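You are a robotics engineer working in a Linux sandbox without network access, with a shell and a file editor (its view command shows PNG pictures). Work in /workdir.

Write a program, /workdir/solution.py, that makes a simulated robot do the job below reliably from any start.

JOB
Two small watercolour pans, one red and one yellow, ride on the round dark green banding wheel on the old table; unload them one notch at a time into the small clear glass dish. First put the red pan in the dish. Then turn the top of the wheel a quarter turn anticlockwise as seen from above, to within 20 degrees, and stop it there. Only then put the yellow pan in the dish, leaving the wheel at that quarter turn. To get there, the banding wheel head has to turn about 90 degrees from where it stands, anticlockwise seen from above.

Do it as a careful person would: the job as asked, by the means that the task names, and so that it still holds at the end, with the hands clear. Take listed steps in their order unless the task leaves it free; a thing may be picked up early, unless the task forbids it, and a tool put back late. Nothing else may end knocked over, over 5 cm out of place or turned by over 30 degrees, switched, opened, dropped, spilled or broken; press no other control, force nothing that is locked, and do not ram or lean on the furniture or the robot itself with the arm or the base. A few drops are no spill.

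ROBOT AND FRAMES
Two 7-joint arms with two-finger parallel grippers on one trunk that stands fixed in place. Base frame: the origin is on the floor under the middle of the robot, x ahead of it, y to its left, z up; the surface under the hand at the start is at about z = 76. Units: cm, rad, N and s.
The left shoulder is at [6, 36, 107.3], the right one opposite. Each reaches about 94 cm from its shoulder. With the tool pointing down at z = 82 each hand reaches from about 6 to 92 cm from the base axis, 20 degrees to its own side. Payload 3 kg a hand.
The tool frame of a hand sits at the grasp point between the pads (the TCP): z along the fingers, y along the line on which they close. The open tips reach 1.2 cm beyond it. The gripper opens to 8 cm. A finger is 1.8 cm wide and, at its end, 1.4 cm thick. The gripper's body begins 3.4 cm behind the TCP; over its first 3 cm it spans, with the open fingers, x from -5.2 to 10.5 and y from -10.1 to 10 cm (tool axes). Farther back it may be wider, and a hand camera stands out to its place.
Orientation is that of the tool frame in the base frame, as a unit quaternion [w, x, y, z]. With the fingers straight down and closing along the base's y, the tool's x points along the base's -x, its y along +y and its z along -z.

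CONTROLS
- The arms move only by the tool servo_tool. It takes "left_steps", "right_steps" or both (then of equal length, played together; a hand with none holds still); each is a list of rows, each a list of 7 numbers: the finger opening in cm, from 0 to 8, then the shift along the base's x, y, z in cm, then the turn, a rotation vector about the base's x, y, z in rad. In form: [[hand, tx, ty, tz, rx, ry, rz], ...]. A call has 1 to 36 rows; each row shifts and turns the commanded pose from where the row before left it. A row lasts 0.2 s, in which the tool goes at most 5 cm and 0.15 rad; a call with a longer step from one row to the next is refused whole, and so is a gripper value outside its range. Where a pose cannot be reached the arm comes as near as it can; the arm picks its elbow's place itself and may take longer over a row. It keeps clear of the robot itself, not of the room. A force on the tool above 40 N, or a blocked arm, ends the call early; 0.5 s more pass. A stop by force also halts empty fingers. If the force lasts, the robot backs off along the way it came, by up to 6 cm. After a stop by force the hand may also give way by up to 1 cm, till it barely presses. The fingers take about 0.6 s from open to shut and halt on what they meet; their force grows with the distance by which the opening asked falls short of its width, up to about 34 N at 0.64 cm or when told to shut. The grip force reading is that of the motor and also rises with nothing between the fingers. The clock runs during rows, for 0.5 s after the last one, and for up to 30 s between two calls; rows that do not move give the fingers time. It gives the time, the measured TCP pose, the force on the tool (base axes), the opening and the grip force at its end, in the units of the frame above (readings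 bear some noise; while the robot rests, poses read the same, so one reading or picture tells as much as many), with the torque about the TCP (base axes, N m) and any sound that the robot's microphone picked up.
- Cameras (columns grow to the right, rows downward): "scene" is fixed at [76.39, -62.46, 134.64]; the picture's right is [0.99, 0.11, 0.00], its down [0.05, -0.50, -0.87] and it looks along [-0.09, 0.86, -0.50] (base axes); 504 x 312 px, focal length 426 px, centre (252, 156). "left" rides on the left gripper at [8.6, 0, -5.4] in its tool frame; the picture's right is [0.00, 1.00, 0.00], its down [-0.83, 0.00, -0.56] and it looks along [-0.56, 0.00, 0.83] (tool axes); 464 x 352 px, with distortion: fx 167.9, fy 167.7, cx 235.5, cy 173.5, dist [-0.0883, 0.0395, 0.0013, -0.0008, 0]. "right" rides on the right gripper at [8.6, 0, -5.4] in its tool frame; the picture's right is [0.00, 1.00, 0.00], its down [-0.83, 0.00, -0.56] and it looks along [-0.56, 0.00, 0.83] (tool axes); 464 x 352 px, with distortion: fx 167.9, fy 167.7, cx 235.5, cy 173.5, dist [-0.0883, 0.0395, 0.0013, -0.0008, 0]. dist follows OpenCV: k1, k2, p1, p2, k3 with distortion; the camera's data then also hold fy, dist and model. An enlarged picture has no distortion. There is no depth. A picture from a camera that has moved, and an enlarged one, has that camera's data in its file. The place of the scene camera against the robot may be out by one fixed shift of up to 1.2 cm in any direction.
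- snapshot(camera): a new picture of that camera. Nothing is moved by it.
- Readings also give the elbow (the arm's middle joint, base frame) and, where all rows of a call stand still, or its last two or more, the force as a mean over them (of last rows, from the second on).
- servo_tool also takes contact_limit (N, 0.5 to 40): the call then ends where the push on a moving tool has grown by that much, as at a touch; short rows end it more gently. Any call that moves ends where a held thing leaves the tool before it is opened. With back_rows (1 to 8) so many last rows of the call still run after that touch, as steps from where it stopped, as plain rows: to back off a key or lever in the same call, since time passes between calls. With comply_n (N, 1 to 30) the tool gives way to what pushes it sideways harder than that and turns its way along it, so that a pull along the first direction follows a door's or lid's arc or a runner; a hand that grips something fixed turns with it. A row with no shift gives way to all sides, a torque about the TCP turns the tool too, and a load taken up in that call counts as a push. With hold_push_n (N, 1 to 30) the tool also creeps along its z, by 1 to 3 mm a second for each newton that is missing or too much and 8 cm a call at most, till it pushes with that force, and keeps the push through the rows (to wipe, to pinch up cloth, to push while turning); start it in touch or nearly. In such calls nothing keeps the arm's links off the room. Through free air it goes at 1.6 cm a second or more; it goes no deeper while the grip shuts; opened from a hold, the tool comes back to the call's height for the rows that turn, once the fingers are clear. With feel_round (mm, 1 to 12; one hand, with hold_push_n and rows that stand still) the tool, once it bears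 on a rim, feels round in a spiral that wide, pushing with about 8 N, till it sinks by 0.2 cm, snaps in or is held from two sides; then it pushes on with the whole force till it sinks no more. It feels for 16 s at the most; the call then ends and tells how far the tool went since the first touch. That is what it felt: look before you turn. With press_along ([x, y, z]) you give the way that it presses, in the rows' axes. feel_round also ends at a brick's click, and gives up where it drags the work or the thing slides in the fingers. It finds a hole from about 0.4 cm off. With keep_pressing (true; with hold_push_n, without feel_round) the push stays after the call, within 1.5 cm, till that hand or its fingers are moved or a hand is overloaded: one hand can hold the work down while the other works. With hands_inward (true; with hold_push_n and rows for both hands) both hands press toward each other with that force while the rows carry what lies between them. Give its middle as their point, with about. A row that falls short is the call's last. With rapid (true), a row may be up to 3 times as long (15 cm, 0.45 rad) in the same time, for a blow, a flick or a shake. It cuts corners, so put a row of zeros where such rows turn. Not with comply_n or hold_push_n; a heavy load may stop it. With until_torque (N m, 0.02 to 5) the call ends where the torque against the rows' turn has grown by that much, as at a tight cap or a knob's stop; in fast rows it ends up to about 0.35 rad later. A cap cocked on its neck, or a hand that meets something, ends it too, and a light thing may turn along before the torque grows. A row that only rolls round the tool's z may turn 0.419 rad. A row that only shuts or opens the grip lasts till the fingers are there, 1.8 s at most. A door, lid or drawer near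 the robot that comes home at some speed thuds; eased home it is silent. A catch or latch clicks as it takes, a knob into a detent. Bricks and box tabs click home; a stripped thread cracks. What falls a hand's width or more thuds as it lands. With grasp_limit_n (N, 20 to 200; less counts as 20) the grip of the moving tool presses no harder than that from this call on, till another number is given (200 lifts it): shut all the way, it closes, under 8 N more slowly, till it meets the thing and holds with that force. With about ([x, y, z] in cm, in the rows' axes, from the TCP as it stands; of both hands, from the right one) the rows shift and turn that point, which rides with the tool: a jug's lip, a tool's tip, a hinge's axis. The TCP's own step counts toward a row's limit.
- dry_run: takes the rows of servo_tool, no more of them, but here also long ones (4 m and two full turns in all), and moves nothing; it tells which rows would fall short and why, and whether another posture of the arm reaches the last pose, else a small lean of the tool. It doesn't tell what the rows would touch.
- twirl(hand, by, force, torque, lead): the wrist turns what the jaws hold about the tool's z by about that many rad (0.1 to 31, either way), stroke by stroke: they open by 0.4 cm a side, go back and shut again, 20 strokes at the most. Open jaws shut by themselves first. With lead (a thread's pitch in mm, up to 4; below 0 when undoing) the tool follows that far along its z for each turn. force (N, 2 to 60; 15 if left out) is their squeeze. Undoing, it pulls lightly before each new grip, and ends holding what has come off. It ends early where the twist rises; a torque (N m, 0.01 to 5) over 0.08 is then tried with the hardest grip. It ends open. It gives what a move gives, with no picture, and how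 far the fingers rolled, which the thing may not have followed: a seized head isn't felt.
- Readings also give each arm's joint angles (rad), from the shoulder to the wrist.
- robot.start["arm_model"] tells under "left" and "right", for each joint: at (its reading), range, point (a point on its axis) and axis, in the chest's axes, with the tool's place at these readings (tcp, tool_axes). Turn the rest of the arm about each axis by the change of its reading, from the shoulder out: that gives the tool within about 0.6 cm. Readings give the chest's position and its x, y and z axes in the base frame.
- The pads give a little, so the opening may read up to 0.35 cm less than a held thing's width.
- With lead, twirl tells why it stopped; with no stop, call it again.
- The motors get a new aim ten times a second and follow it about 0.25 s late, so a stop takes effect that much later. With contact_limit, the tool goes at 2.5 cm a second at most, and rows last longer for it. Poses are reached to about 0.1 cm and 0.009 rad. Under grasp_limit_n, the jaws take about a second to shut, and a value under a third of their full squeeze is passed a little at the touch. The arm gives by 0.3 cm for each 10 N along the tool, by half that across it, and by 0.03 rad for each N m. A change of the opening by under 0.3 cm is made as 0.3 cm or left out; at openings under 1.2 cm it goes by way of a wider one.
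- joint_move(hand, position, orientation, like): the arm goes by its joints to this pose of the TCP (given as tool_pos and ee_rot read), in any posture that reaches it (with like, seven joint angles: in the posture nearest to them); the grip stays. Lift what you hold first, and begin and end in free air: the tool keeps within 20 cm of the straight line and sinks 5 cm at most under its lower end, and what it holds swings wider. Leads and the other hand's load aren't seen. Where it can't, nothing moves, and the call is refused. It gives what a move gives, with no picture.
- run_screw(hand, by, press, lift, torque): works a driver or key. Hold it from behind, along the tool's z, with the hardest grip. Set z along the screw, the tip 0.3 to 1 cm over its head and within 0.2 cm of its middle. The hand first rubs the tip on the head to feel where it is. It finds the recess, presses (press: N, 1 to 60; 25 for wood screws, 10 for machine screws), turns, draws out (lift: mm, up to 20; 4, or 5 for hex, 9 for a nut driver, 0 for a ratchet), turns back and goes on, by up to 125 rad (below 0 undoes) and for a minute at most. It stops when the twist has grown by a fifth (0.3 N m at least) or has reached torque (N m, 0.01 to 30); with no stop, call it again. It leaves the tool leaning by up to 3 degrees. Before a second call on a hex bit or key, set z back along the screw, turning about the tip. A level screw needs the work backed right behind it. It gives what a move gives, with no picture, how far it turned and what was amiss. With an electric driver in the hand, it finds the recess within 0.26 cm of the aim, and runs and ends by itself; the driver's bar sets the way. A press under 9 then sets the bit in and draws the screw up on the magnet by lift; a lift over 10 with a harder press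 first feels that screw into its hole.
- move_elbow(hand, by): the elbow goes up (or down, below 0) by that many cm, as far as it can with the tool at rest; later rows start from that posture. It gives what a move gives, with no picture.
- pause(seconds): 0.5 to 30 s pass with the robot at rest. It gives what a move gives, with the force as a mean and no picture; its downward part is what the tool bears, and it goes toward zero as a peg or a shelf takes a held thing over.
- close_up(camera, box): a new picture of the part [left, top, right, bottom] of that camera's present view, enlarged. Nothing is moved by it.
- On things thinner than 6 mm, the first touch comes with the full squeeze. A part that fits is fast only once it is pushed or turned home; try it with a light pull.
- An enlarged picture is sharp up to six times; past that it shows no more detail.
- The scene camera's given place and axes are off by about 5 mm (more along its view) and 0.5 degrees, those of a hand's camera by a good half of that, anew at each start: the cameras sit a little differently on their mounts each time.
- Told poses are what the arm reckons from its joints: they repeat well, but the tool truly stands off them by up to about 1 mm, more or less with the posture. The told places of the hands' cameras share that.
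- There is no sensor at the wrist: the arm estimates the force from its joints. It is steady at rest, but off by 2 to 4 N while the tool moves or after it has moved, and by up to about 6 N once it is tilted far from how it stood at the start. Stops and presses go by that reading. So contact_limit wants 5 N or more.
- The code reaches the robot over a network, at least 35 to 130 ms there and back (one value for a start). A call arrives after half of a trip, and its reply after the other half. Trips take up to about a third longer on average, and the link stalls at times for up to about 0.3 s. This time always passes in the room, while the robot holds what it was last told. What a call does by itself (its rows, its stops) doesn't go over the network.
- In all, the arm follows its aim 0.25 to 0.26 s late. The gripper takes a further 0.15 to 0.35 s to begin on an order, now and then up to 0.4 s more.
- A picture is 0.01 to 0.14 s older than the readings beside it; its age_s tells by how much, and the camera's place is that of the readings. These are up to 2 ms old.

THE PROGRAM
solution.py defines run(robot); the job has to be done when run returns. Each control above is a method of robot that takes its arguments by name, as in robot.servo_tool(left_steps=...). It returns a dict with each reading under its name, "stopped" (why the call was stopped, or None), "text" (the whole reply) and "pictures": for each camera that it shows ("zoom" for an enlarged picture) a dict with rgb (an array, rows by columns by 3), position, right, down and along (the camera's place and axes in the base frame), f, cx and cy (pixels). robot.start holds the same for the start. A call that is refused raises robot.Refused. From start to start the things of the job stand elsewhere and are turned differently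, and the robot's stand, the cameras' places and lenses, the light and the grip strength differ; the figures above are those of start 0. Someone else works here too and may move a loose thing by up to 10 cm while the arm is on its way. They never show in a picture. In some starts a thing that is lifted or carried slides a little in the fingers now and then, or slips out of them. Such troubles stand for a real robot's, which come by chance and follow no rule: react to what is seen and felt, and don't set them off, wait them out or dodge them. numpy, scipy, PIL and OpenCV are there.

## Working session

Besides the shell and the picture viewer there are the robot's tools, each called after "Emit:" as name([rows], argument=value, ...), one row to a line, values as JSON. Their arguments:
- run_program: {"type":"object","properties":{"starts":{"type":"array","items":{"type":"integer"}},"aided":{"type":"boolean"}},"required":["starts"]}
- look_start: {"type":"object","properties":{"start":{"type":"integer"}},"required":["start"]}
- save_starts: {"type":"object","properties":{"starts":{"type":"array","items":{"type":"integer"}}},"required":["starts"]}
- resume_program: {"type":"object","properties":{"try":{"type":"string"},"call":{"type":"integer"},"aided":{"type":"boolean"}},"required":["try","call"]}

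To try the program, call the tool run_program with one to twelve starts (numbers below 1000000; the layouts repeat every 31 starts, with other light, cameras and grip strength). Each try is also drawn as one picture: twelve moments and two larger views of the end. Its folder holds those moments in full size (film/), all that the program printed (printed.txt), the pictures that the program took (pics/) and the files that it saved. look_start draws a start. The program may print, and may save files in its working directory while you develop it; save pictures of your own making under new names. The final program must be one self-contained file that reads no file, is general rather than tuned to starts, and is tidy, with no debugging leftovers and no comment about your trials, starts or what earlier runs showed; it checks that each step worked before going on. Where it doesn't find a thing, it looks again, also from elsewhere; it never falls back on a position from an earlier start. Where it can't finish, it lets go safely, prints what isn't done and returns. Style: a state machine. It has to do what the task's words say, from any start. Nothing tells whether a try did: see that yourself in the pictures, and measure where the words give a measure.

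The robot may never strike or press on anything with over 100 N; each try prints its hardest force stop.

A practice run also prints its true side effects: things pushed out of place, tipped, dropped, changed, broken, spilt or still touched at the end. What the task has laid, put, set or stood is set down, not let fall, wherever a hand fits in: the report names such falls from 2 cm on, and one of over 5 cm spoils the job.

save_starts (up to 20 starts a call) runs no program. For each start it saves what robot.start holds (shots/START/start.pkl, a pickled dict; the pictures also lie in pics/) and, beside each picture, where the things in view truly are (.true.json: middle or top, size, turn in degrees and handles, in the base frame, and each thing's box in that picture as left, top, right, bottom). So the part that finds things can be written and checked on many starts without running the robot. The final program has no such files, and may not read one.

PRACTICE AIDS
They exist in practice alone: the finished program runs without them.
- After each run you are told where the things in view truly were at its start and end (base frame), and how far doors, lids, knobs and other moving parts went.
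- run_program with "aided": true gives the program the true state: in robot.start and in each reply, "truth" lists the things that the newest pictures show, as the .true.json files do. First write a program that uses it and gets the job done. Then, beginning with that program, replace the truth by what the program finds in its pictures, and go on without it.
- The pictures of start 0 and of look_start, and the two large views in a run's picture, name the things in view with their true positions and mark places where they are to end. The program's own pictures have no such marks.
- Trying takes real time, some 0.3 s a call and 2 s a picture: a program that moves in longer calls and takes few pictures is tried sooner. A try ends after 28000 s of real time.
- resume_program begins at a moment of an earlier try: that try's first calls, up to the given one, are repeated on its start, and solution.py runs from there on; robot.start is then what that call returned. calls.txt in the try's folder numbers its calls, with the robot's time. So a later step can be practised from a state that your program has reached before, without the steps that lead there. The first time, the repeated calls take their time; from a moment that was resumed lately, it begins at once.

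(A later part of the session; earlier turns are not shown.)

```bash
cd /workdir; cat > tab.py <<'E'
import pickle,json,glob,numpy as np
for s in range(31):
    d=pickle.load(open(f'shots/{s}/start.pkl','rb'))
    th={}
    for c in ['scene','left','right']:
        for t in json.load(open(f'shots/{s}/pics/000_{c}.true.json'))['things']:
            th[(t['name'],tuple(t['centre']))]=t
    print(s,'L',d['left_tool_pos'],'R',d['right_tool_pos'],'cam',d['pictures']['scene']['position'],d['pictures']['scene']['along'],d['pictures']['scene']['f'],d['chest position'])
    for t in sorted(th.values(),key=lambda t:t['name']):
        print('    ',t['name'],t['centre'],t.get('size'),t.get('yaw'),t.get('foot_top_z'),t.get('now'))
E
python3 tab.py
```

```text
0 L [48.33, 26.54, 107.16] R [57.26, -19.1, 106.06] cam [ 76.39 -62.46 134.64] [-0.0924  0.8603 -0.5014] 425.8 [-0.01, 0.01, 107.3]
     banding wheel head [87.0, 13.0, 84.3] None None None 0.0
     dried flower bunch [99.1, -25.1, 99.9] [28.1, 24.5, 45.0] 180.0 [77.4, 122.4] None
     grey urn [98.1, -25.0, 89.7] [16.9, 16.1, 25.8] 180.0 [76.8, 102.6] None
     small glass dish [84.2, -3.6, 78.1] [10.4, 10.4, 4.2] 37.0 [76.0, 80.2] None
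     watercolour pan [84.7, 7.7, 85.5] [2.2, 3.2, 1.0] 163.0 [85.0, 86.0] None
     watercolour pan [87.0, 18.4, 85.5] [2.2, 3.2, 1.0] 174.0 [85.0, 86.0] None
1 L [62.04, 24.63, 107.64] R [56.04, -25.74, 107.78] cam [112.85  34.89 141.39] [-0.6505 -0.4188 -0.6336] 391.4 [-0.0, 0.01, 107.3]
     banding wheel [82.0, 13.0, 79.1] [15.4, 15.4, 6.2] 180.0 [76.0, 82.2] None
     banding wheel head [82.0, 13.0, 84.3] None None None 0.0
     dried flower bunch [94.1, -25.1, 99.9] [28.1, 24.5, 45.0] 180.0 [77.4, 122.4] None
     grey urn [93.1, -25.0, 89.7] [16.9, 16.1, 25.8] 180.0 [76.8, 102.6] None
     slim vase [74.4, 61.5, 88.2] [8.2, 7.8, 24.4] 180.0 [76.0, 100.4] None
     small glass dish [71.6, -17.2, 78.1] [10.4, 10.4, 4.2] 126.0 [76.0, 80.2] None
     tall beaded vase [86.3, 39.0, 97.5] [12.1, 11.5, 42.9] 180.0 [76.0, 118.9] None
     terracotta vase [79.8, 53.0, 95.3] [9.1, 8.7, 38.5] 180.0 [76.0, 114.5] None
     watercolour pan [77.1, 8.7, 85.5] [2.2, 3.2, 1.0] 152.0 [85.0, 86.0] None
     watercolour pan [85.5, 7.4, 85.5] [2.2, 3.2, 1.0] 113.0 [85.0, 86.0] None
2 L [56.83, 30.68, 113.13] R [59.89, -27.14, 108.38] cam [110.65  25.27 158.8 ] [-0.5651 -0.2161 -0.7962] 345.5 [-0.01, 0.0, 107.32]
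     banding wheel head [87.0, 8.0, 84.3] None None None 0.0
     dried flower bunch [99.1, -30.1, 99.9] [28.1, 24.5, 45.0] 180.0 [77.4, 122.4] None
     grey urn [98.1, -30.0, 89.7] [16.9, 16.1, 25.8] 180.0 [76.8, 102.6] None
     slim vase [79.4, 56.5, 88.2] [8.2, 7.8, 24.4] 180.0 [76.0, 100.4] None
     small glass dish [68.8, -16.4, 78.1] [10.4, 10.4, 4.2] 78.0 [76.0, 80.2] None
     tall beaded vase [91.3, 34.0, 97.5] [12.1, 11.5, 42.9] 180.0 [76.0, 118.9] None
     terracotta vase [84.8, 48.0, 95.3] [9.1, 8.7, 38.5] 180.0 [76.0, 114.5] None
     watercolour pan [84.9, 8.9, 85.5] [2.2, 3.2, 1.0] -115.0 [85.0, 86.0] None
     watercolour pan [91.6, 7.7, 85.5] [2.2, 3.2, 1.0] -172.0 [85.0, 86.0] None
3 L [50.35, 29.71, 104.21] R [63.62, -13.76, 109.38] cam [112.96  30.61 140.79] [-0.7123 -0.2882 -0.6399] 387.1 [-0.0, 0.01, 107.3]
     banding wheel [82.0, 13.0, 79.1] [15.4, 15.4, 6.2] 180.0 [76.0, 82.2] None
     banding wheel head [82.0, 13.0, 84.3] None None None 0.0
     dried flower bunch [94.1, -25.1, 99.9] [28.1, 24.5, 45.0] 180.0 [77.4, 122.4] None
     far table drawer [74.5, -7.5, 67.7] None None None 0.0
     grey urn [93.1, -25.0, 89.7] [16.9, 16.1, 25.8] 180.0 [76.8, 102.6] None
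     slim vase [74.4, 61.5, 88.2] [8.2, 7.8, 24.4] 180.0 [76.0, 100.4] None
     small glass dish [64.3, -3.3, 78.1] [10.4, 10.4, 4.2] -178.0 [76.0, 80.2] None
     tall beaded vase [86.3, 39.0, 97.5] [12.1, 11.5, 42.9] 180.0 [76.0, 118.9] None
     terracotta vase [79.8, 53.0, 95.3] [9.1, 8.7, 38.5] 180.0 [76.0, 114.5] None
     watercolour pan [76.6, 12.5, 85.5] [2.2, 3.2, 1.0] 159.0 [85.0, 86.0] None
     watercolour pan [79.0, 17.6, 85.5] [2.2, 3.2, 1.0] -157.0 [85.0, 86.0] None
4 L [46.65, 32.07, 112.08] R [57.98, -19.33, 112.0] cam [ 72.74  64.53 150.04] [-0.1115 -0.7089 -0.6964] 428.6 [-0.01, 0.0, 107.29]
     banding wheel head [87.0, 18.0, 84.3] None None None 0.0
     dried flower bunch [99.1, -20.1, 99.9] [28.1, 24.5, 45.0] 180.0 [77.4, 122.4] None
     small glass dish [68.4, -4.0, 78.1] [10.4, 10.4, 4.2] 64.0 [76.0, 80.2] None
     watercolour pan [81.4, 15.7, 85.5] [2.2, 3.2, 1.0] -37.0 [85.0, 86.0] None
     watercolour pan [87.0, 23.0, 85.5] [2.2, 3.2, 1.0] 168.0 [85.0, 86.0] None
5 L [57.97, 28.92, 113.78] R [53.23, -23.59, 113.43] cam [107.54  41.27 145.99] [-0.613  -0.4312 -0.662 ] 352.8 [-0.01, -0.02, 107.3]
     banding wheel head [87.0, 8.0, 84.3] None None None 0.0
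     slim vase [79.4, 56.5, 88.2] [8.2, 7.8, 24.4] 180.0 [76.0, 100.4] None
     small glass dish [65.7, -12.3, 78.1] [10.4, 10.4, 4.2] -146.0 [76.0, 80.2] None
     tall beaded vase [91.3, 34.0, 97.5] [12.1, 11.5, 42.9] 180.0 [76.0, 118.9] None
     terracotta vase [84.8, 48.0, 95.3] [9.1, 8.7, 38.5] 180.0 [76.0, 114.5] None
     watercolour pan [81.3, 4.5, 85.5] [2.2, 3.2, 1.0] -104.0 [85.0, 86.0] None
     watercolour pan [84.7, 13.4, 85.5] [2.2, 3.2, 1.0] 91.0 [85.0, 86.0] None
6 L [57.88, 28.74, 106.16] R [65.12, -25.61, 109.74] cam [117.79   1.85 153.52] [-0.6366 -0.0176 -0.771 ] 407.5 [-0.0, 0.01, 107.3]
     banding wheel head [87.0, 8.0, 84.3] None None None 0.0
     dried flower bunch [99.1, -30.1, 99.9] [28.1, 24.5, 45.0] 180.0 [77.4, 122.4] None
     grey urn [98.1, -30.0, 89.7] [16.9, 16.1, 25.8] -180.0 [76.8, 102.6] None
     slim vase [79.4, 56.5, 88.2] [8.2, 7.8, 24.4] -180.0 [76.0, 100.4] None
     small glass dish [73.9, -16.8, 78.1] [10.4, 10.4, 4.2] 107.0 [76.0, 80.2] None
     tall beaded vase [91.3, 34.0, 97.5] [12.1, 11.5, 42.9] -180.0 [76.0, 118.9] None
     terracotta vase [84.8, 48.0, 95.3] [9.1, 8.7, 38.5] -180.0 [76.0, 114.5] None
     watercolour pan [80.4, 6.5, 85.5] [2.2, 3.2, 1.0] 90.0 [85.0, 86.0] None
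     watercolour pan [88.2, 5.0, 85.5] [2.2, 3.2, 1.0] 44.0 [85.0, 86.0] None
7 L [48.76, 28.95, 103.83] R [60.07, -17.37, 110.96] cam [105.45  47.47 139.77] [-0.6215 -0.4854 -0.6149] 375.0 [-0.01, 0.0, 107.3]
     banding wheel head [82.0, 13.0, 84.3] None None None 0.0
     dried flower bunch [94.1, -25.1, 99.9] [28.1, 24.5, 45.0] 180.0 [77.4, 122.4] None
     grey urn [93.1, -25.0, 89.7] [16.9, 16.1, 25.8] 180.0 [76.8, 102.6] None
     slim vase [74.4, 61.5, 88.2] [8.2, 7.8, 24.4] 180.0 [76.0, 100.4] None
     small glass dish [64.6, -12.0, 78.1] [10.4, 10.4, 4.2] 148.0 [76.0, 80.2] None
     tall beaded vase [86.3, 39.0, 97.5] [12.1, 11.5, 42.9] 180.0 [76.0, 118.9] None
     terracotta vase [79.8, 53.0, 95.3] [9.1, 8.7, 38.5] 180.0 [76.0, 114.5] None
     watercolour pan [79.8, 8.1, 85.5] [2.2, 3.2, 1.0] -32.0 [85.0, 86.0] None
     watercolour pan [81.7, 16.7, 85.5] [2.2, 3.2, 1.0] -111.0 [85.0, 86.0] None
8 L [55.71, 25.81, 107.53] R [61.98, -25.59, 106.72] cam [115.84  18.35 144.83] [-0.7025 -0.2087 -0.6804] 352.3 [0.0, 0.01, 107.32]
     banding wheel [82.0, 13.0, 79.1] [15.4, 15.4, 6.2] 180.0 [76.0, 82.2] None
     banding wheel head [82.0, 13.0, 84.3] None None None 0.0
     dried flower bunch [94.1, -25.1, 99.9] [28.1, 24.5, 45.0] 180.0 [77.4, 122.4] None
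     grey urn [93.1, -25.0, 89.7] [16.9, 16.1, 25.8] 180.0 [76.8, 102.6] None
     small glass dish [60.5, -11.0, 78.1] [10.4, 10.4, 4.2] 115.0 [76.0, 80.2] None
     tall beaded vase [86.3, 39.0, 97.5] [12.1, 11.5, 42.9] 180.0 [76.0, 118.9] None
     terracotta vase [79.8, 53.0, 95.3] [9.1, 8.7, 38.5] 180.0 [76.0, 114.5] None
     watercolour pan [77.2, 13.0, 85.5] [2.2, 3.2, 1.0] -90.0 [85.0, 86.0] None
     watercolour pan [84.7, 9.4, 85.5] [2.2, 3.2, 1.0] 106.0 [85.0, 86.0] None
     wide saucer [94.5, -25.0, 77.4] [25.0, 25.0, 2.8] 180.0 [76.0, 78.8] None
9 L [59.27, 36.09, 112.88] R [52.73, -10.98, 106.86] cam [ 95.34  50.29 152.46] [-0.4545 -0.442  -0.7733] 342.4 [0.01, -0.01, 107.31]
     banding wheel head [82.0, 18.0, 84.3] None None None 0.0
     dried flower bunch [94.1, -20.1, 99.9] [28.1, 24.5, 45.0] 180.0 [77.4, 122.4] None
     slim vase [74.4, 66.5, 88.2] [8.2, 7.8, 24.4] -180.0 [76.0, 100.4] None
     small glass dish [64.9, 3.4, 78.1] [10.4, 10.4, 4.2] 101.0 [76.0, 80.2] None
     tall beaded vase [86.3, 44.0, 97.5] [12.1, 11.5, 42.9] -180.0 [76.0, 118.9] None
     terracotta vase [79.8, 58.0, 95.3] [9.1, 8.7, 38.5] -180.0 [76.0, 114.5] None
     watercolour pan [79.4, 17.2, 85.5] [2.2, 3.2, 1.0] -5.0 [85.0, 86.0] None
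     watercolour pan [84.6, 25.0, 85.5] [2.2, 3.2, 1.0] 62.0 [85.0, 86.0] None
10 L [52.29, 31.29, 107.67] R [59.23, -28.66, 104.43] cam [113.69  39.74 145.29] [-0.6612 -0.3919 -0.6398] 413.3 [0.01, -0.01, 107.3]
     banding wheel head [82.0, 13.0, 84.3] None None None 0.0
     dried flower bunch [94.1, -25.1, 99.9] [28.1, 24.5, 45.0] 180.0 [77.4, 122.4] None
     grey urn [93.1, -25.0, 89.7] [16.9, 16.1, 25.8] -180.0 [76.8, 102.6] None
     slim vase [74.4, 61.5, 88.2] [8.2, 7.8, 24.4] -180.0 [76.0, 100.4] None
     small glass dish [70.2, -15.5, 78.1] [10.4, 10.4, 4.2] -134.0 [76.0, 80.2] None
     tall beaded vase [86.3, 39.0, 97.5] [12.1, 11.5, 42.9] -180.0 [76.0, 118.9] None
     terracotta vase [79.8, 53.0, 95.3] [9.1, 8.7, 38.5] -180.0 [76.0, 114.5] None
     watercolour pan [79.4, 8.9, 85.5] [2.2, 3.2, 1.0] 12.0 [85.0, 86.0] None
     watercolour pan [85.5, 8.1, 85.5] [2.2, 3.2, 1.0] -1.0 [85.0, 86.0] None
     wide saucer [94.6, -25.0, 77.4] [25.0, 25.0, 2.8] -180.0 [76.0, 78.8] None
11 L [54.61, 39.05, 113.26] R [68.4, -13.74, 104.53] cam [109.16  61.86 186.43] [-0.3684 -0.4873 -0.7917] 428.6 [0.02, -0.0, 107.31]
     banding wheel [82.0, 13.0, 79.1] [15.4, 15.4, 6.2] -180.0 [76.0, 82.2] None
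     banding wheel head [82.0, 13.0, 84.3] None None None 0.0
     dried flower bunch [94.1, -25.1, 99.9] [28.1, 24.5, 45.0] 180.0 [77.4, 122.4] None
     grey urn [93.1, -25.0, 89.7] [16.9, 16.1, 25.8] -180.0 [76.8, 102.6] None
     modelling tool [100.0, -7.4, 76.4] [16.9, 1.9, 0.8] -176.0 [76.0, 76.8] None
     slim vase [74.4, 61.5, 88.2] [8.2, 7.8, 24.4] -180.0 [76.0, 100.4] None
     small glass dish [65.4, 0.1, 78.1] [10.4, 10.4, 4.2] 11.0 [76.0, 80.2] None
     tall beaded vase [86.3, 39.0, 97.5] [12.1, 11.5, 42.9] -180.0 [76.0, 118.9] None
     terracotta vase [79.8, 53.0, 95.3] [9.1, 8.7, 38.5] -180.0 [76.0, 114.5] None
     watercolour pan [76.5, 10.6, 85.5] [2.2, 3.2, 1.0] 130.0 [85.0, 86.0] None
     watercolour pan [88.1, 15.1, 85.5] [2.2, 3.2, 1.0] -157.0 [85.0, 86.0] None
     wide saucer [94.6, -25.0, 77.4] [25.0, 25.0, 2.8] -180.0 [76.0, 78.8] None
12 L [48.43, 29.39, 108.74] R [60.4, -14.67, 105.49] cam [111.66  48.56 133.  ] [-0.7009 -0.4871 -0.521 ] 428.6 [0.0, 0.0, 107.28]
     banding wheel [82.0, 13.0, 79.1] [15.4, 15.4, 6.2] 180.0 [76.0, 82.2] None
     banding wheel head [82.0, 13.0, 84.3] None None None 0.0
     dried flower bunch [94.1, -25.1, 99.9] [28.1, 24.5, 45.0] 180.0 [77.4, 122.4] None
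     far table drawer [74.5, -7.5, 67.7] None None None 0.0
     grey urn [93.1, -25.0, 89.7] [16.9, 16.1, 25.8] -180.0 [76.8, 102.6] None
     small glass dish [67.6, -7.4, 78.1] [10.4, 10.4, 4.2] 174.0 [76.0, 80.2] None
     tall beaded vase [86.3, 39.0, 97.5] [12.1, 11.5, 42.9] -180.0 [76.0, 118.9] None
     terracotta vase [79.8, 53.0, 95.3] [9.1, 8.7, 38.5] -180.0 [76.0, 114.5] None
     watercolour pan [77.3, 10.1, 85.5] [2.2, 3.2, 1.0] -108.0 [85.0, 86.0] None
     watercolour pan [83.0, 10.6, 85.5] [2.2, 3.2, 1.0] -78.0 [85.0, 86.0] None
13 L [61.84, 31.08, 113.3] R [53.99, -17.68, 112.59] cam [122.53  11.75 143.68] [-0.7503 -0.0407 -0.6598] 396.3 [-0.01, -0.0, 107.31]
     banding wheel [82.0, 13.0, 79.1] [15.4, 15.4, 6.2] 180.0 [76.0, 82.2] None
     banding wheel head [82.0, 13.0, 84.3] None None None 0.0
     dried flower bunch [94.1, -25.1, 99.9] [28.1, 24.5, 45.0] 180.0 [77.4, 122.4] None
     slim vase [74.4, 61.5, 88.2] [8.2, 7.8, 24.4] 180.0 [76.0, 100.4] None
     small glass dish [66.9, -4.9, 78.1] [10.4, 10.4, 4.2] -28.0 [76.0, 80.2] None
     tall beaded vase [86.3, 39.0, 97.5] [12.1, 11.5, 42.9] 180.0 [76.0, 118.9] None
     terracotta vase [79.8, 53.0, 95.3] [9.1, 8.7, 38.5] 180.0 [76.0, 114.5] None
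     watercolour pan [80.3, 15.1, 85.5] [2.2, 3.2, 1.0] -140.0 [85.0, 86.0] None
     watercolour pan [85.9, 17.0, 85.5] [2.2, 3.2, 1.0] -27.0 [85.0, 86.0] None
14 L [49.75, 25.45, 103.68] R [54.57, -11.16, 107.85] cam [129.78  21.83 134.15] [-0.8148 -0.1541 -0.5589] 428.6 [0.0, 0.0, 107.3]
     banding wheel head [87.0, 13.0, 84.3] None None None 0.0
     small glass dish [70.1, -3.7, 78.1] [10.4, 10.4, 4.2] -86.0 [76.0, 80.2] None
     tall beaded vase [91.3, 39.0, 97.5] [12.1, 11.5, 42.9] -180.0 [76.0, 118.9] None
     watercolour pan [81.1, 16.0, 85.5] [2.2, 3.2, 1.0] 19.0 [85.0, 86.0] None
     watercolour pan [88.0, 20.0, 85.5] [2.2, 3.2, 1.0] -175.0 [85.0, 86.0] None
15 L [55.82, 24.67, 112.79] R [64.04, -14.25, 112.87] cam [ 86.49  53.15 146.26] [-0.3298 -0.6591 -0.6759] 413.5 [0.0, -0.01, 107.3]
     banding wheel head [82.0, 13.0, 84.3] None None None 0.0
     dried flower bunch [94.1, -25.1, 99.9] [28.1, 24.5, 45.0] 180.0 [77.4, 122.4] None
     grey urn [93.1, -25.0, 89.7] [16.9, 16.1, 25.8] 180.0 [76.8, 102.6] None
     small glass dish [65.3, -6.5, 78.1] [10.4, 10.4, 4.2] 165.0 [76.0, 80.2] None
     tall beaded vase [86.3, 39.0, 97.5] [12.1, 11.5, 42.9] 180.0 [76.0, 118.9] None
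     terracotta vase [79.8, 53.0, 95.3] [9.1, 8.7, 38.5] 180.0 [76.0, 114.5] None
     watercolour pan [77.1, 10.0, 85.5] [2.2, 3.2, 1.0] -64.0 [85.0, 86.0] None
     watercolour pan [82.1, 16.3, 85.5] [2.2, 3.2, 1.0] -75.0 [85.0, 86.0] None
16 L [48.67, 26.13, 112.65] R [56.87, -25.7, 112.7] cam [132.42 -16.7  138.44] [-0.8237  0.1668 -0.5419] 415.0 [0.0, -0.0, 107.29]
     banding wheel head [87.0, 8.0, 84.3] None None None 0.0
     dried flower bunch [99.1, -30.1, 99.9] [28.1, 24.5, 45.0] 180.0 [77.4, 122.4] None
     small glass dish [66.8, -15.0, 78.1] [10.4, 10.4, 4.2] -42.0 [76.0, 80.2] None
     watercolour pan [82.6, 6.1, 85.5] [2.2, 3.2, 1.0] 81.0 [85.0, 86.0] None
     watercolour pan [90.9, 8.4, 85.5] [2.2, 3.2, 1.0] 123.0 [85.0, 86.0] None
17 L [46.64, 26.26, 108.48] R [55.2, -16.2, 105.66] cam [ 83.98  48.63 158.86] [-0.2423 -0.5622 -0.7907] 423.0 [-0.01, -0.0, 107.32]
     banding wheel head [87.0, 13.0, 84.3] None None None 0.0
     dried flower bunch [99.1, -25.1, 99.9] [28.1, 24.5, 45.0] 180.0 [77.4, 122.4] None
     small glass dish [70.8, -9.8, 78.1] [10.4, 10.4, 4.2] -113.0 [76.0, 80.2] None
     watercolour pan [84.4, 13.8, 85.5] [2.2, 3.2, 1.0] 152.0 [85.0, 86.0] None
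     watercolour pan [92.1, 12.2, 85.5] [2.2, 3.2, 1.0] 63.0 [85.0, 86.0] None
18 L [60.55, 32.79, 110.64] R [52.16, -17.21, 109.45] cam [118.8    8.31 145.94] [-0.7254  0.0081 -0.6883] 377.7 [-0.0, -0.02, 107.3]
     banding wheel [82.0, 13.0, 79.1] [15.4, 15.4, 6.2] 180.0 [76.0, 82.2] None
     banding wheel head [82.0, 13.0, 84.3] None None None 0.0
     dried flower bunch [94.1, -25.1, 99.9] [28.1, 24.5, 45.0] 180.0 [77.4, 122.4] None
     slim vase [74.4, 61.5, 88.2] [8.2, 7.8, 24.4] -180.0 [76.0, 100.4] None
     small glass dish [62.4, -5.2, 78.1] [10.4, 10.4, 4.2] 93.0 [76.0, 80.2] None
     tall beaded vase [86.3, 39.0, 97.5] [12.1, 11.5, 42.9] -180.0 [76.0, 118.9] None
     terracotta vase [79.8, 53.0, 95.3] [9.1, 8.7, 38.5] -180.0 [76.0, 114.5] None
     watercolour pan [78.0, 8.6, 85.5] [2.2, 3.2, 1.0] -63.0 [85.0, 86.0] None
     watercolour pan [85.7, 11.6, 85.5] [2.2, 3.2, 1.0] 17.0 [85.0, 86.0] None
19 L [56.08, 29.29, 113.74] R [57.2, -24.68, 104.47] cam [112.97   9.31 157.64] [-0.5923 -0.052  -0.804 ] 365.9 [-0.02, -0.01, 107.31]
     banding wheel head [82.0, 13.0, 84.3] None None None 0.0
     dried flower bunch [94.1, -25.1, 99.9] [28.1, 24.5, 45.0] 180.0 [77.4, 122.4] None
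     grey urn [93.1, -25.0, 89.7] [16.9, 16.1, 25.8] 180.0 [76.8, 102.6] None
     small glass dish [67.3, -9.5, 78.1] [10.4, 10.4, 4.2] 70.0 [76.0, 80.2] None
     tall beaded vase [86.3, 39.0, 97.5] [12.1, 11.5, 42.9] 180.0 [76.0, 118.9] None
     terracotta vase [79.8, 53.0, 95.3] [9.1, 8.7, 38.5] 180.0 [76.0, 114.5] None
     watercolour pan [79.6, 8.5, 85.5] [2.2, 3.2, 1.0] -132.0 [85.0, 86.0] None
     watercolour pan [88.6, 11.8, 85.5] [2.2, 3.2, 1.0] -86.0 [85.0, 86.0] None
20 L [61.18, 29.06, 110.83] R [51.39, -14.34, 111.84] cam [ 99.29 -32.83 156.87] [-0.4232  0.4825 -0.7669] 406.9 [-0.01, -0.01, 107.32]
     banding wheel head [87.0, 8.0, 84.3] None None None 0.0
     slim vase [79.4, 56.5, 88.2] [8.2, 7.8, 24.4] -180.0 [76.0, 100.4] None
     small glass dish [71.0, -14.3, 78.1] [10.4, 10.4, 4.2] 51.0 [76.0, 80.2] None
     tall beaded vase [91.3, 34.0, 97.5] [12.1, 11.5, 42.9] -180.0 [76.0, 118.9] None
     terracotta vase [84.8, 48.0, 95.3] [9.1, 8.7, 38.5] -180.0 [76.0, 114.5] None
     watercolour pan [82.2, 8.0, 85.5] [2.2, 3.2, 1.0] -90.0 [85.0, 86.0] None
     watercolour pan [92.5, 9.9, 85.5] [2.2, 3.2, 1.0] 20.0 [85.0, 86.0] None
21 L [53.82, 29.86, 105.13] R [49.32, -19.23, 107.27] cam [116.81  27.95 149.74] [-0.6549 -0.2227 -0.7221] 366.0 [-0.01, -0.01, 107.3]
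     banding wheel [82.0, 13.0, 79.1] [15.4, 15.4, 6.2] 180.0 [76.0, 82.2] None
     banding wheel head [82.0, 13.0, 84.3] None None None 0.0
     dried flower bunch [94.1, -25.1, 99.9] [28.1, 24.5, 45.0] 180.0 [77.4, 122.4] None
     near table drawer [74.5, 41.5, 67.7] None None None 0.0
     slim vase [74.4, 61.5, 88.2] [8.2, 7.8, 24.4] 180.0 [76.0, 100.4] None
     small glass dish [69.9, -9.2, 78.1] [10.4, 10.4, 4.2] 80.0 [76.0, 80.2] None
     tall beaded vase [86.3, 39.0, 97.5] [12.1, 11.5, 42.9] 180.0 [76.0, 118.9] None
     terracotta vase [79.8, 53.0, 95.3] [9.1, 8.7, 38.5] 180.0 [76.0, 114.5] None
     watercolour pan [77.2, 13.0, 85.5] [2.2, 3.2, 1.0] -90.0 [85.0, 86.0] None
     watercolour pan [88.8, 14.6, 85.5] [2.2, 3.2, 1.0] -175.0 [85.0, 86.0] None
22 L [46.34, 25.85, 104.69] R [65.14, -17.8, 108.72] cam [108.21 -12.67 155.04] [-0.5833  0.243  -0.7751] 428.6 [-0.0, 0.02, 107.31]
     banding wheel head [82.0, 18.0, 84.3] None None None 0.0
     dried flower bunch [94.1, -20.1, 99.9] [28.1, 24.5, 45.0] 180.0 [77.4, 122.4] None
     far table drawer [74.5, -2.5, 67.7] None None None 0.0
     grey urn [93.1, -20.0, 89.7] [16.9, 16.1, 25.8] 180.0 [76.8, 102.6] None
     small glass dish [67.9, -10.1, 78.1] [10.4, 10.4, 4.2] -19.0 [76.0, 80.2] None
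     tall beaded vase [86.3, 44.0, 97.5] [12.1, 11.5, 42.9] 180.0 [76.0, 118.9] None
     watercolour pan [76.5, 13.4, 85.5] [2.2, 3.2, 1.0] -172.0 [85.0, 86.0] None
     watercolour pan [86.3, 15.2, 85.5] [2.2, 3.2, 1.0] 55.0 [85.0, 86.0] None
     wide saucer [94.5, -20.0, 77.4] [25.0, 25.0, 2.8] 180.0 [76.0, 78.8] None
23 L [56.12, 34.3, 108.38] R [67.71, -13.48, 106.82] cam [ 98.74  60.37 139.75] [-0.5028 -0.6244 -0.5978] 404.5 [0.01, 0.02, 107.29]
     banding wheel [82.0, 18.0, 79.1] [15.4, 15.4, 6.2] 180.0 [76.0, 82.2] None
     banding wheel head [82.0, 18.0, 84.3] None None None 0.0
     dried flower bunch [94.1, -20.1, 99.9] [28.1, 24.5, 45.0] 180.0 [77.4, 122.4] None
     grey urn [93.1, -20.0, 89.7] [16.9, 16.1, 25.8] -180.0 [76.8, 102.6] None
     slim vase [74.4, 66.5, 88.2] [8.2, 7.8, 24.4] -180.0 [76.0, 100.4] None
     small glass dish [71.0, -8.8, 78.1] [10.4, 10.4, 4.2] -126.0 [76.0, 80.2] None
     tall beaded vase [86.3, 44.0, 97.5] [12.1, 11.5, 42.9] -180.0 [76.0, 118.9] None
     terracotta vase [79.8, 58.0, 95.3] [9.1, 8.7, 38.5] -180.0 [76.0, 114.5] None
     watercolour pan [77.4, 14.3, 85.5] [2.2, 3.2, 1.0] 45.0 [85.0, 86.0] None
     watercolour pan [83.7, 19.8, 85.5] [2.2, 3.2, 1.0] -165.0 [85.0, 86.0] None
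     wide saucer [94.6, -20.0, 77.4] [25.0, 25.0, 2.8] -180.0 [76.0, 78.8] None
24 L [58.66, 25.92, 104.13] R [65.1, -24.06, 110.02] cam [109.52  51.65 133.81] [-0.5948 -0.5806 -0.5559] 386.9 [0.0, -0.0, 107.29]
     banding wheel [87.0, 13.0, 79.1] [15.4, 15.4, 6.2] 180.0 [76.0, 82.2] None
     banding wheel head [87.0, 13.0, 84.3] None None None 0.0
     dried flower bunch [99.1, -25.1, 99.9] [28.1, 24.5, 45.0] 180.0 [77.4, 122.4] None
     grey urn [98.1, -25.0, 89.7] [16.9, 16.1, 25.8] 180.0 [76.8, 102.6] None
     slim vase [79.4, 61.5, 88.2] [8.2, 7.8, 24.4] 180.0 [76.0, 100.4] None
     small glass dish [72.2, -11.0, 78.1] [10.4, 10.4, 4.2] 104.0 [76.0, 80.2] None
     tall beaded vase [91.3, 39.0, 97.5] [12.1, 11.5, 42.9] 180.0 [76.0, 118.9] None
     terracotta vase [84.8, 53.0, 95.3] [9.1, 8.7, 38.5] 180.0 [76.0, 114.5] None
     watercolour pan [83.2, 10.4, 85.5] [2.2, 3.2, 1.0] -14.0 [85.0, 86.0] None
     watercolour pan [89.3, 15.5, 85.5] [2.2, 3.2, 1.0] -114.0 [85.0, 86.0] None
25 L [56.2, 30.83, 107.37] R [51.99, -18.79, 112.95] cam [125.08  82.79 151.92] [-0.5609 -0.6674 -0.4899] 428.6 [0.01, -0.0, 107.3]
     banding wheel [82.0, 13.0, 79.1] [15.4, 15.4, 6.2] 180.0 [76.0, 82.2] None
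     banding wheel head [82.0, 13.0, 84.3] None None None 0.0
     dried flower bunch [94.1, -25.1, 99.9] [28.1, 24.5, 45.0] 180.0 [77.4, 122.4] None
     slim vase [74.4, 61.5, 88.2] [8.2, 7.8, 24.4] -180.0 [76.0, 100.4] None
     small glass dish [66.9, -8.5, 78.1] [10.4, 10.4, 4.2] -170.0 [76.0, 80.2] None
     tall beaded vase [86.3, 39.0, 97.5] [12.1, 11.5, 42.9] -180.0 [76.0, 118.9] None
     terracotta vase [79.8, 53.0, 95.3] [9.1, 8.7, 38.5] -180.0 [76.0, 114.5] None
     watercolour pan [79.5, 15.8, 85.5] [2.2, 3.2, 1.0] -104.0 [85.0, 86.0] None
     watercolour pan [88.5, 12.3, 85.5] [2.2, 3.2, 1.0] 126.0 [85.0, 86.0] None
26 L [58.05, 38.99, 104.09] R [67.02, -19.33, 113.72] cam [119.57   5.65 151.24] [-0.6907  0.0143 -0.723 ] 414.7 [0.01, -0.02, 107.3]
     banding wheel [82.0, 13.0, 79.1] [15.4, 15.4, 6.2] 180.0 [76.0, 82.2] None
     banding wheel head [82.0, 13.0, 84.3] None None None 0.0
     dried flower bunch [94.1, -25.1, 99.9] [28.1, 24.5, 45.0] 180.0 [77.4, 122.4] None
     grey urn [93.1, -25.0, 89.7] [16.9, 16.1, 25.8] 180.0 [76.8, 102.6] None
     slim vase [74.4, 61.5, 88.2] [8.2, 7.8, 24.4] 180.0 [76.0, 100.4] None
     small glass dish [67.5, -7.2, 78.1] [10.4, 10.4, 4.2] -46.0 [76.0, 80.2] None
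     tall beaded vase [86.3, 39.0, 97.5] [12.1, 11.5, 42.9] 180.0 [76.0, 118.9] None
     terracotta vase [79.8, 53.0, 95.3] [9.1, 8.7, 38.5] 180.0 [76.0, 114.5] None
     watercolour pan [75.3, 11.5, 85.5] [2.2, 3.2, 1.0] -43.0 [85.0, 86.0] None
     watercolour pan [85.2, 14.3, 85.5] [2.2, 3.2, 1.0] 44.0 [85.0, 86.0] None
27 L [58.28, 36.98, 108.24] R [56.13, -14.85, 109.23] cam [118.33  37.75 142.61] [-0.7156 -0.2829 -0.6386] 424.2 [-0.01, 0.02, 107.3]
     banding wheel head [82.0, 13.0, 84.3] None None None 0.0
     dried flower bunch [94.1, -25.1, 99.9] [28.1, 24.5, 45.0] 180.0 [77.4, 122.4] None
     grey urn [93.1, -25.0, 89.7] [16.9, 16.1, 25.8] -180.0 [76.8, 102.6] None
     slim vase [74.4, 61.5, 88.2] [8.2, 7.8, 24.4] -180.0 [76.0, 100.4] None
     small glass dish [73.5, -2.1, 78.1] [10.4, 10.4, 4.2] -102.0 [76.0, 80.2] None
     tall beaded vase [86.3, 39.0, 97.5] [12.1, 11.5, 42.9] -180.0 [76.0, 118.9] None
     terracotta vase [79.8, 53.0, 95.3] [9.1, 8.7, 38.5] -180.0 [76.0, 114.5] None
     watercolour pan [76.8, 10.2, 85.5] [2.2, 3.2, 1.0] 34.0 [85.0, 86.0] None
     watercolour pan [83.1, 19.7, 85.5] [2.2, 3.2, 1.0] -172.0 [85.0, 86.0] None
28 L [60.51, 32.37, 105.39] R [62.96, -19.74, 106.91] cam [147.19  -1.98 165.48] [-0.7599  0.067  -0.6466] 428.6 [0.01, 0.02, 107.29]
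     banding wheel [82.0, 13.0, 79.1] [15.4, 15.4, 6.2] 180.0 [76.0, 82.2] None
     banding wheel head [82.0, 13.0, 84.3] None None None 0.0
     dried flower bunch [94.1, -25.1, 99.9] [28.1, 24.5, 45.0] 180.0 [77.4, 122.4] None
     grey urn [93.1, -25.0, 89.7] [16.9, 16.1, 25.8] 180.0 [76.8, 102.6] None
     slim vase [74.4, 61.5, 88.2] [8.2, 7.8, 24.4] 180.0 [76.0, 100.4] None
     small glass dish [64.6, -5.7, 78.1] [10.4, 10.4, 4.2] -26.0 [76.0, 80.2] None
     tall beaded vase [86.3, 39.0, 97.5] [12.1, 11.5, 42.9] 180.0 [76.0, 118.9] None
     terracotta vase [79.8, 53.0, 95.3] [9.1, 8.7, 38.5] 180.0 [76.0, 114.5] None
     watercolour pan [78.2, 6.9, 85.5] [2.2, 3.2, 1.0] -22.0 [85.0, 86.0] None
     watercolour pan [85.8, 13.7, 85.5] [2.2, 3.2, 1.0] -168.0 [85.0, 86.0] None
     wide saucer [94.5, -25.0, 77.4] [25.0, 25.0, 2.8] 180.0 [76.0, 78.8] None
29 L [49.77, 27.4, 109.97] R [53.66, -17.18, 113.8] cam [ 91.98  63.41 185.67] [-0.2994 -0.5089 -0.807 ] 428.6 [0.01, 0.01, 107.3]
     banding wheel head [82.0, 18.0, 84.3] None None None 0.0
     dried flower bunch [94.1, -20.1, 99.9] [28.1, 24.5, 45.0] 180.0 [77.4, 122.4] None
     small glass dish [71.0, -1.4, 78.1] [10.4, 10.4, 4.2] 7.0 [76.0, 80.2] None
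     tall beaded vase [86.3, 44.0, 97.5] [12.1, 11.5, 42.9] 180.0 [76.0, 118.9] None
     watercolour pan [80.2, 14.2, 85.5] [2.2, 3.2, 1.0] -27.0 [85.0, 86.0] None
     watercolour pan [84.7, 19.6, 85.5] [2.2, 3.2, 1.0] 140.0 [85.0, 86.0] None
30 L [53.54, 34.09, 106.11] R [64.9, -16.89, 108.61] cam [125.83 -10.39 137.03] [-0.8032  0.2033 -0.56  ] 428.6 [0.01, 0.01, 107.32]
     banding wheel [82.0, 18.0, 79.1] [15.4, 15.4, 6.2] 180.0 [76.0, 82.2] None
     banding wheel head [82.0, 18.0, 84.3] None None None 0.0
     dried flower bunch [94.1, -20.1, 99.9] [28.1, 24.5, 45.0] 180.0 [77.4, 122.4] None
     grey urn [93.1, -20.0, 89.7] [16.9, 16.1, 25.8] 180.0 [76.8, 102.6] None
     slim vase [74.4, 66.5, 88.2] [8.2, 7.8, 24.4] 180.0 [76.0, 100.4] None
     small glass dish [71.6, 1.2, 78.1] [10.4, 10.4, 4.2] -41.0 [76.0, 80.2] None
     tall beaded vase [86.3, 44.0, 97.5] [12.1, 11.5, 42.9] 180.0 [76.0, 118.9] None
     terracotta vase [79.8, 58.0, 95.3] [9.1, 8.7, 38.5] 180.0 [76.0, 114.5] None
     watercolour pan [78.3, 13.1, 85.5] [2.2, 3.2, 1.0] -53.0 [85.0, 86.0] None
     watercolour pan [85.9, 17.0, 85.5] [2.2, 3.2, 1.0] 176.0 [85.0, 86.0] None
     wide saucer [94.5, -20.0, 77.4] [25.0, 25.0, 2.8] 180.0 [76.0, 78.8] None
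```

```bash
cd /workdir; mkdir -p v; cat > mont.py <<'E'
import pickle,numpy as np,cv2
for k,rng in enumerate([range(0,12),range(12,24),range(24,31)]):
    ims=[]
    for s in rng:
        d=pickle.load(open(f'shots/{s}/start.pkl','rb'))
        im=d['pictures']['scene']['rgb'][:,:,::-1].copy()
        cv2.putText(im,str(s),(5,20),0,0.7,(0,255,0),2)
        ims.append(im)
    while len(ims)%3: ims.append(np.zeros_like(ims[0]))
    cv2.imwrite(f'v/m{k}.png',np.vstack([np.hstack(ims[i:i+3]) for i in range(0,len(ims),3)]))
E
python3 mont.py
```

```text
(no output)
```

View /workdir/v/m0.png

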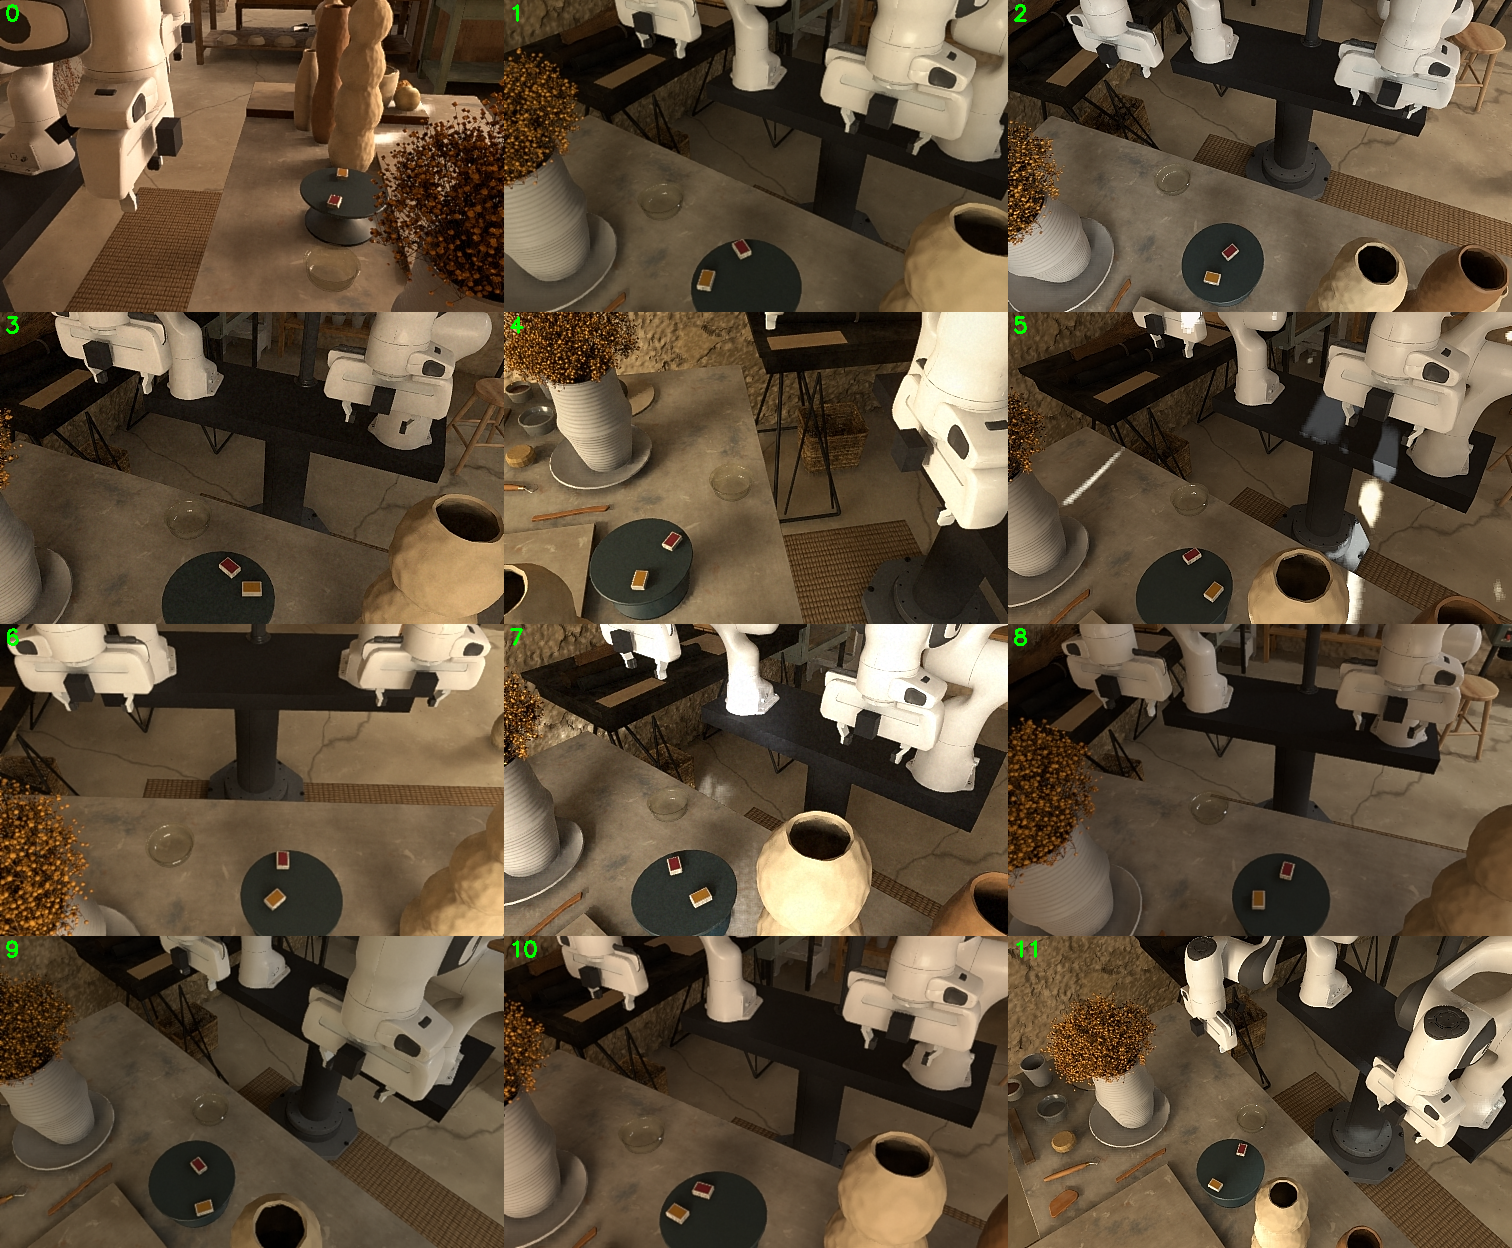

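View /workdir/v/m1.png

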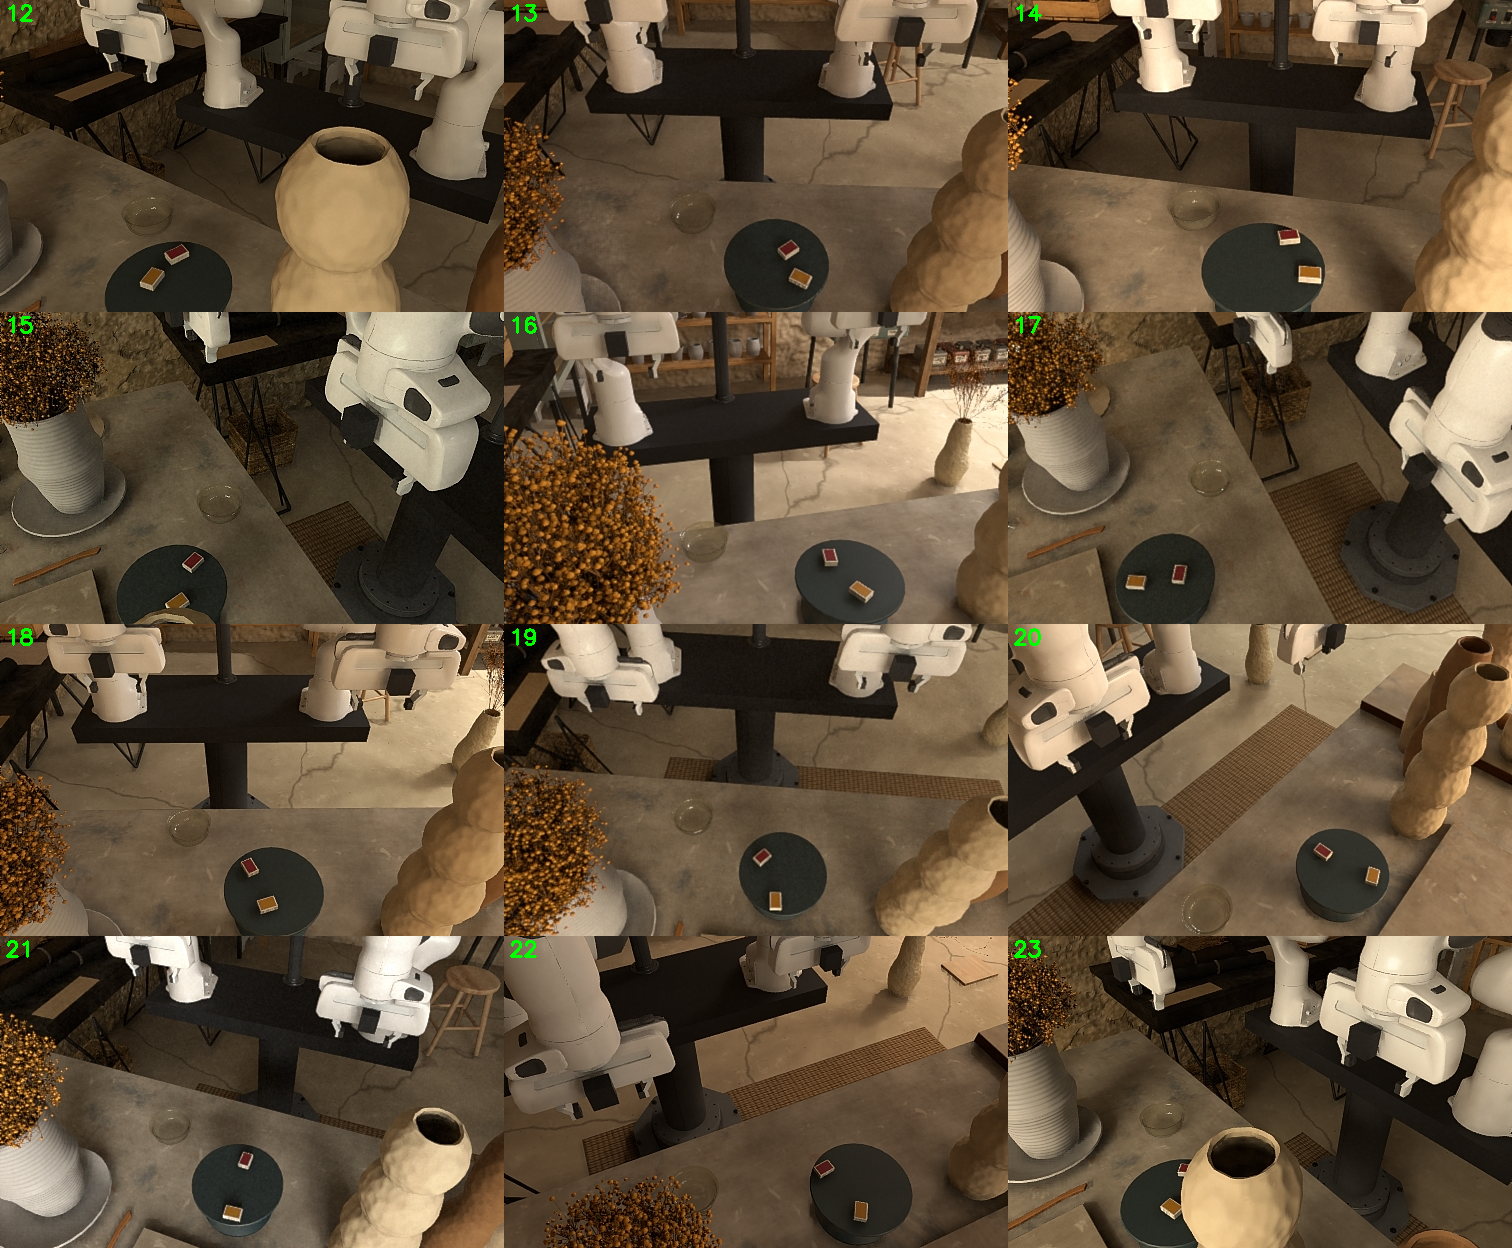

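```bash
cd /workdir; cat > mont2.py <<'E'
import pickle,numpy as np,cv2
ims=[]
for s in [1,2,3,4,5,6]:
    d=pickle.load(open(f'shots/{s}/start.pkl','rb'))
    for c in ['left','right']:
        im=d['pictures'][c]['rgb'][:,:,::-1].copy()
        print(s,c,im.shape,{k:v for k,v in d['pictures'][c].items() if k in('f','cx','cy','dist')})
        cv2.putText(im,str(s)+c,(5,20),0,0.7,(0,255,0),2)
        ims.append(im)
cv2.imwrite(f'v/h.png',np.vstack([np.hstack(ims[i:i+4]) for i in range(0,len(ims),4)]))
E
python3 mont2.py
```

```text
1 left (352, 464, 3) {'f': 167.9, 'cx': 235.5, 'cy': 173.5, 'dist': array([-0.0883,  0.0395,  0.0013, -0.0008,  0.    ])}
1 right (352, 464, 3) {'f': 167.9, 'cx': 235.5, 'cy': 173.5, 'dist': array([-0.0883,  0.0395,  0.0013, -0.0008,  0.    ])}
2 left (352, 464, 3) {'f': 167.9, 'cx': 235.5, 'cy': 173.5, 'dist': array([-0.0883,  0.0395,  0.0013, -0.0008,  0.    ])}
2 right (352, 464, 3) {'f': 167.9, 'cx': 235.5, 'cy': 173.5, 'dist': array([-0.0883,  0.0395,  0.0013, -0.0008,  0.    ])}
3 left (352, 464, 3) {'f': 167.9, 'cx': 235.5, 'cy': 173.5, 'dist': array([-0.0883,  0.0395,  0.0013, -0.0008,  0.    ])}
3 right (352, 464, 3) {'f': 167.9, 'cx': 235.5, 'cy': 173.5, 'dist': array([-0.0883,  0.0395,  0.0013, -0.0008,  0.    ])}
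4 left (352, 464, 3) {'f': 167.9, 'cx': 235.5, 'cy': 173.5, 'dist': array([-0.0883,  0.0395,  0.0013, -0.0008,  0.    ])}
4 right (352, 464, 3) {'f': 167.9, 'cx': 235.5, 'cy': 173.5, 'dist': array([-0.0883,  0.0395,  0.0013, -0.0008,  0.    ])}
5 left (352, 464, 3) {'f': 167.9, 'cx': 235.5, 'cy': 173.5, 'dist': array([-0.0883,  0.0395,  0.0013, -0.0008,  0.    ])}
5 right (352, 464, 3) {'f': 167.9, 'cx': 235.5, 'cy': 173.5, 'dist': array([-0.0883,  0.0395,  0.0013, -0.0008,  0.    ])}
6 left (352, 464, 3) {'f': 167.9, 'cx': 235.5, 'cy': 173.5, 'dist': array([-0.0883,  0.0395,  0.0013, -0.0008,  0.    ])}
6 right (352, 464, 3) {'f': 167.9, 'cx': 235.5, 'cy': 173.5, 'dist': array([-0.0883,  0.0395,  0.0013, -0.0008,  0.    ])}
```

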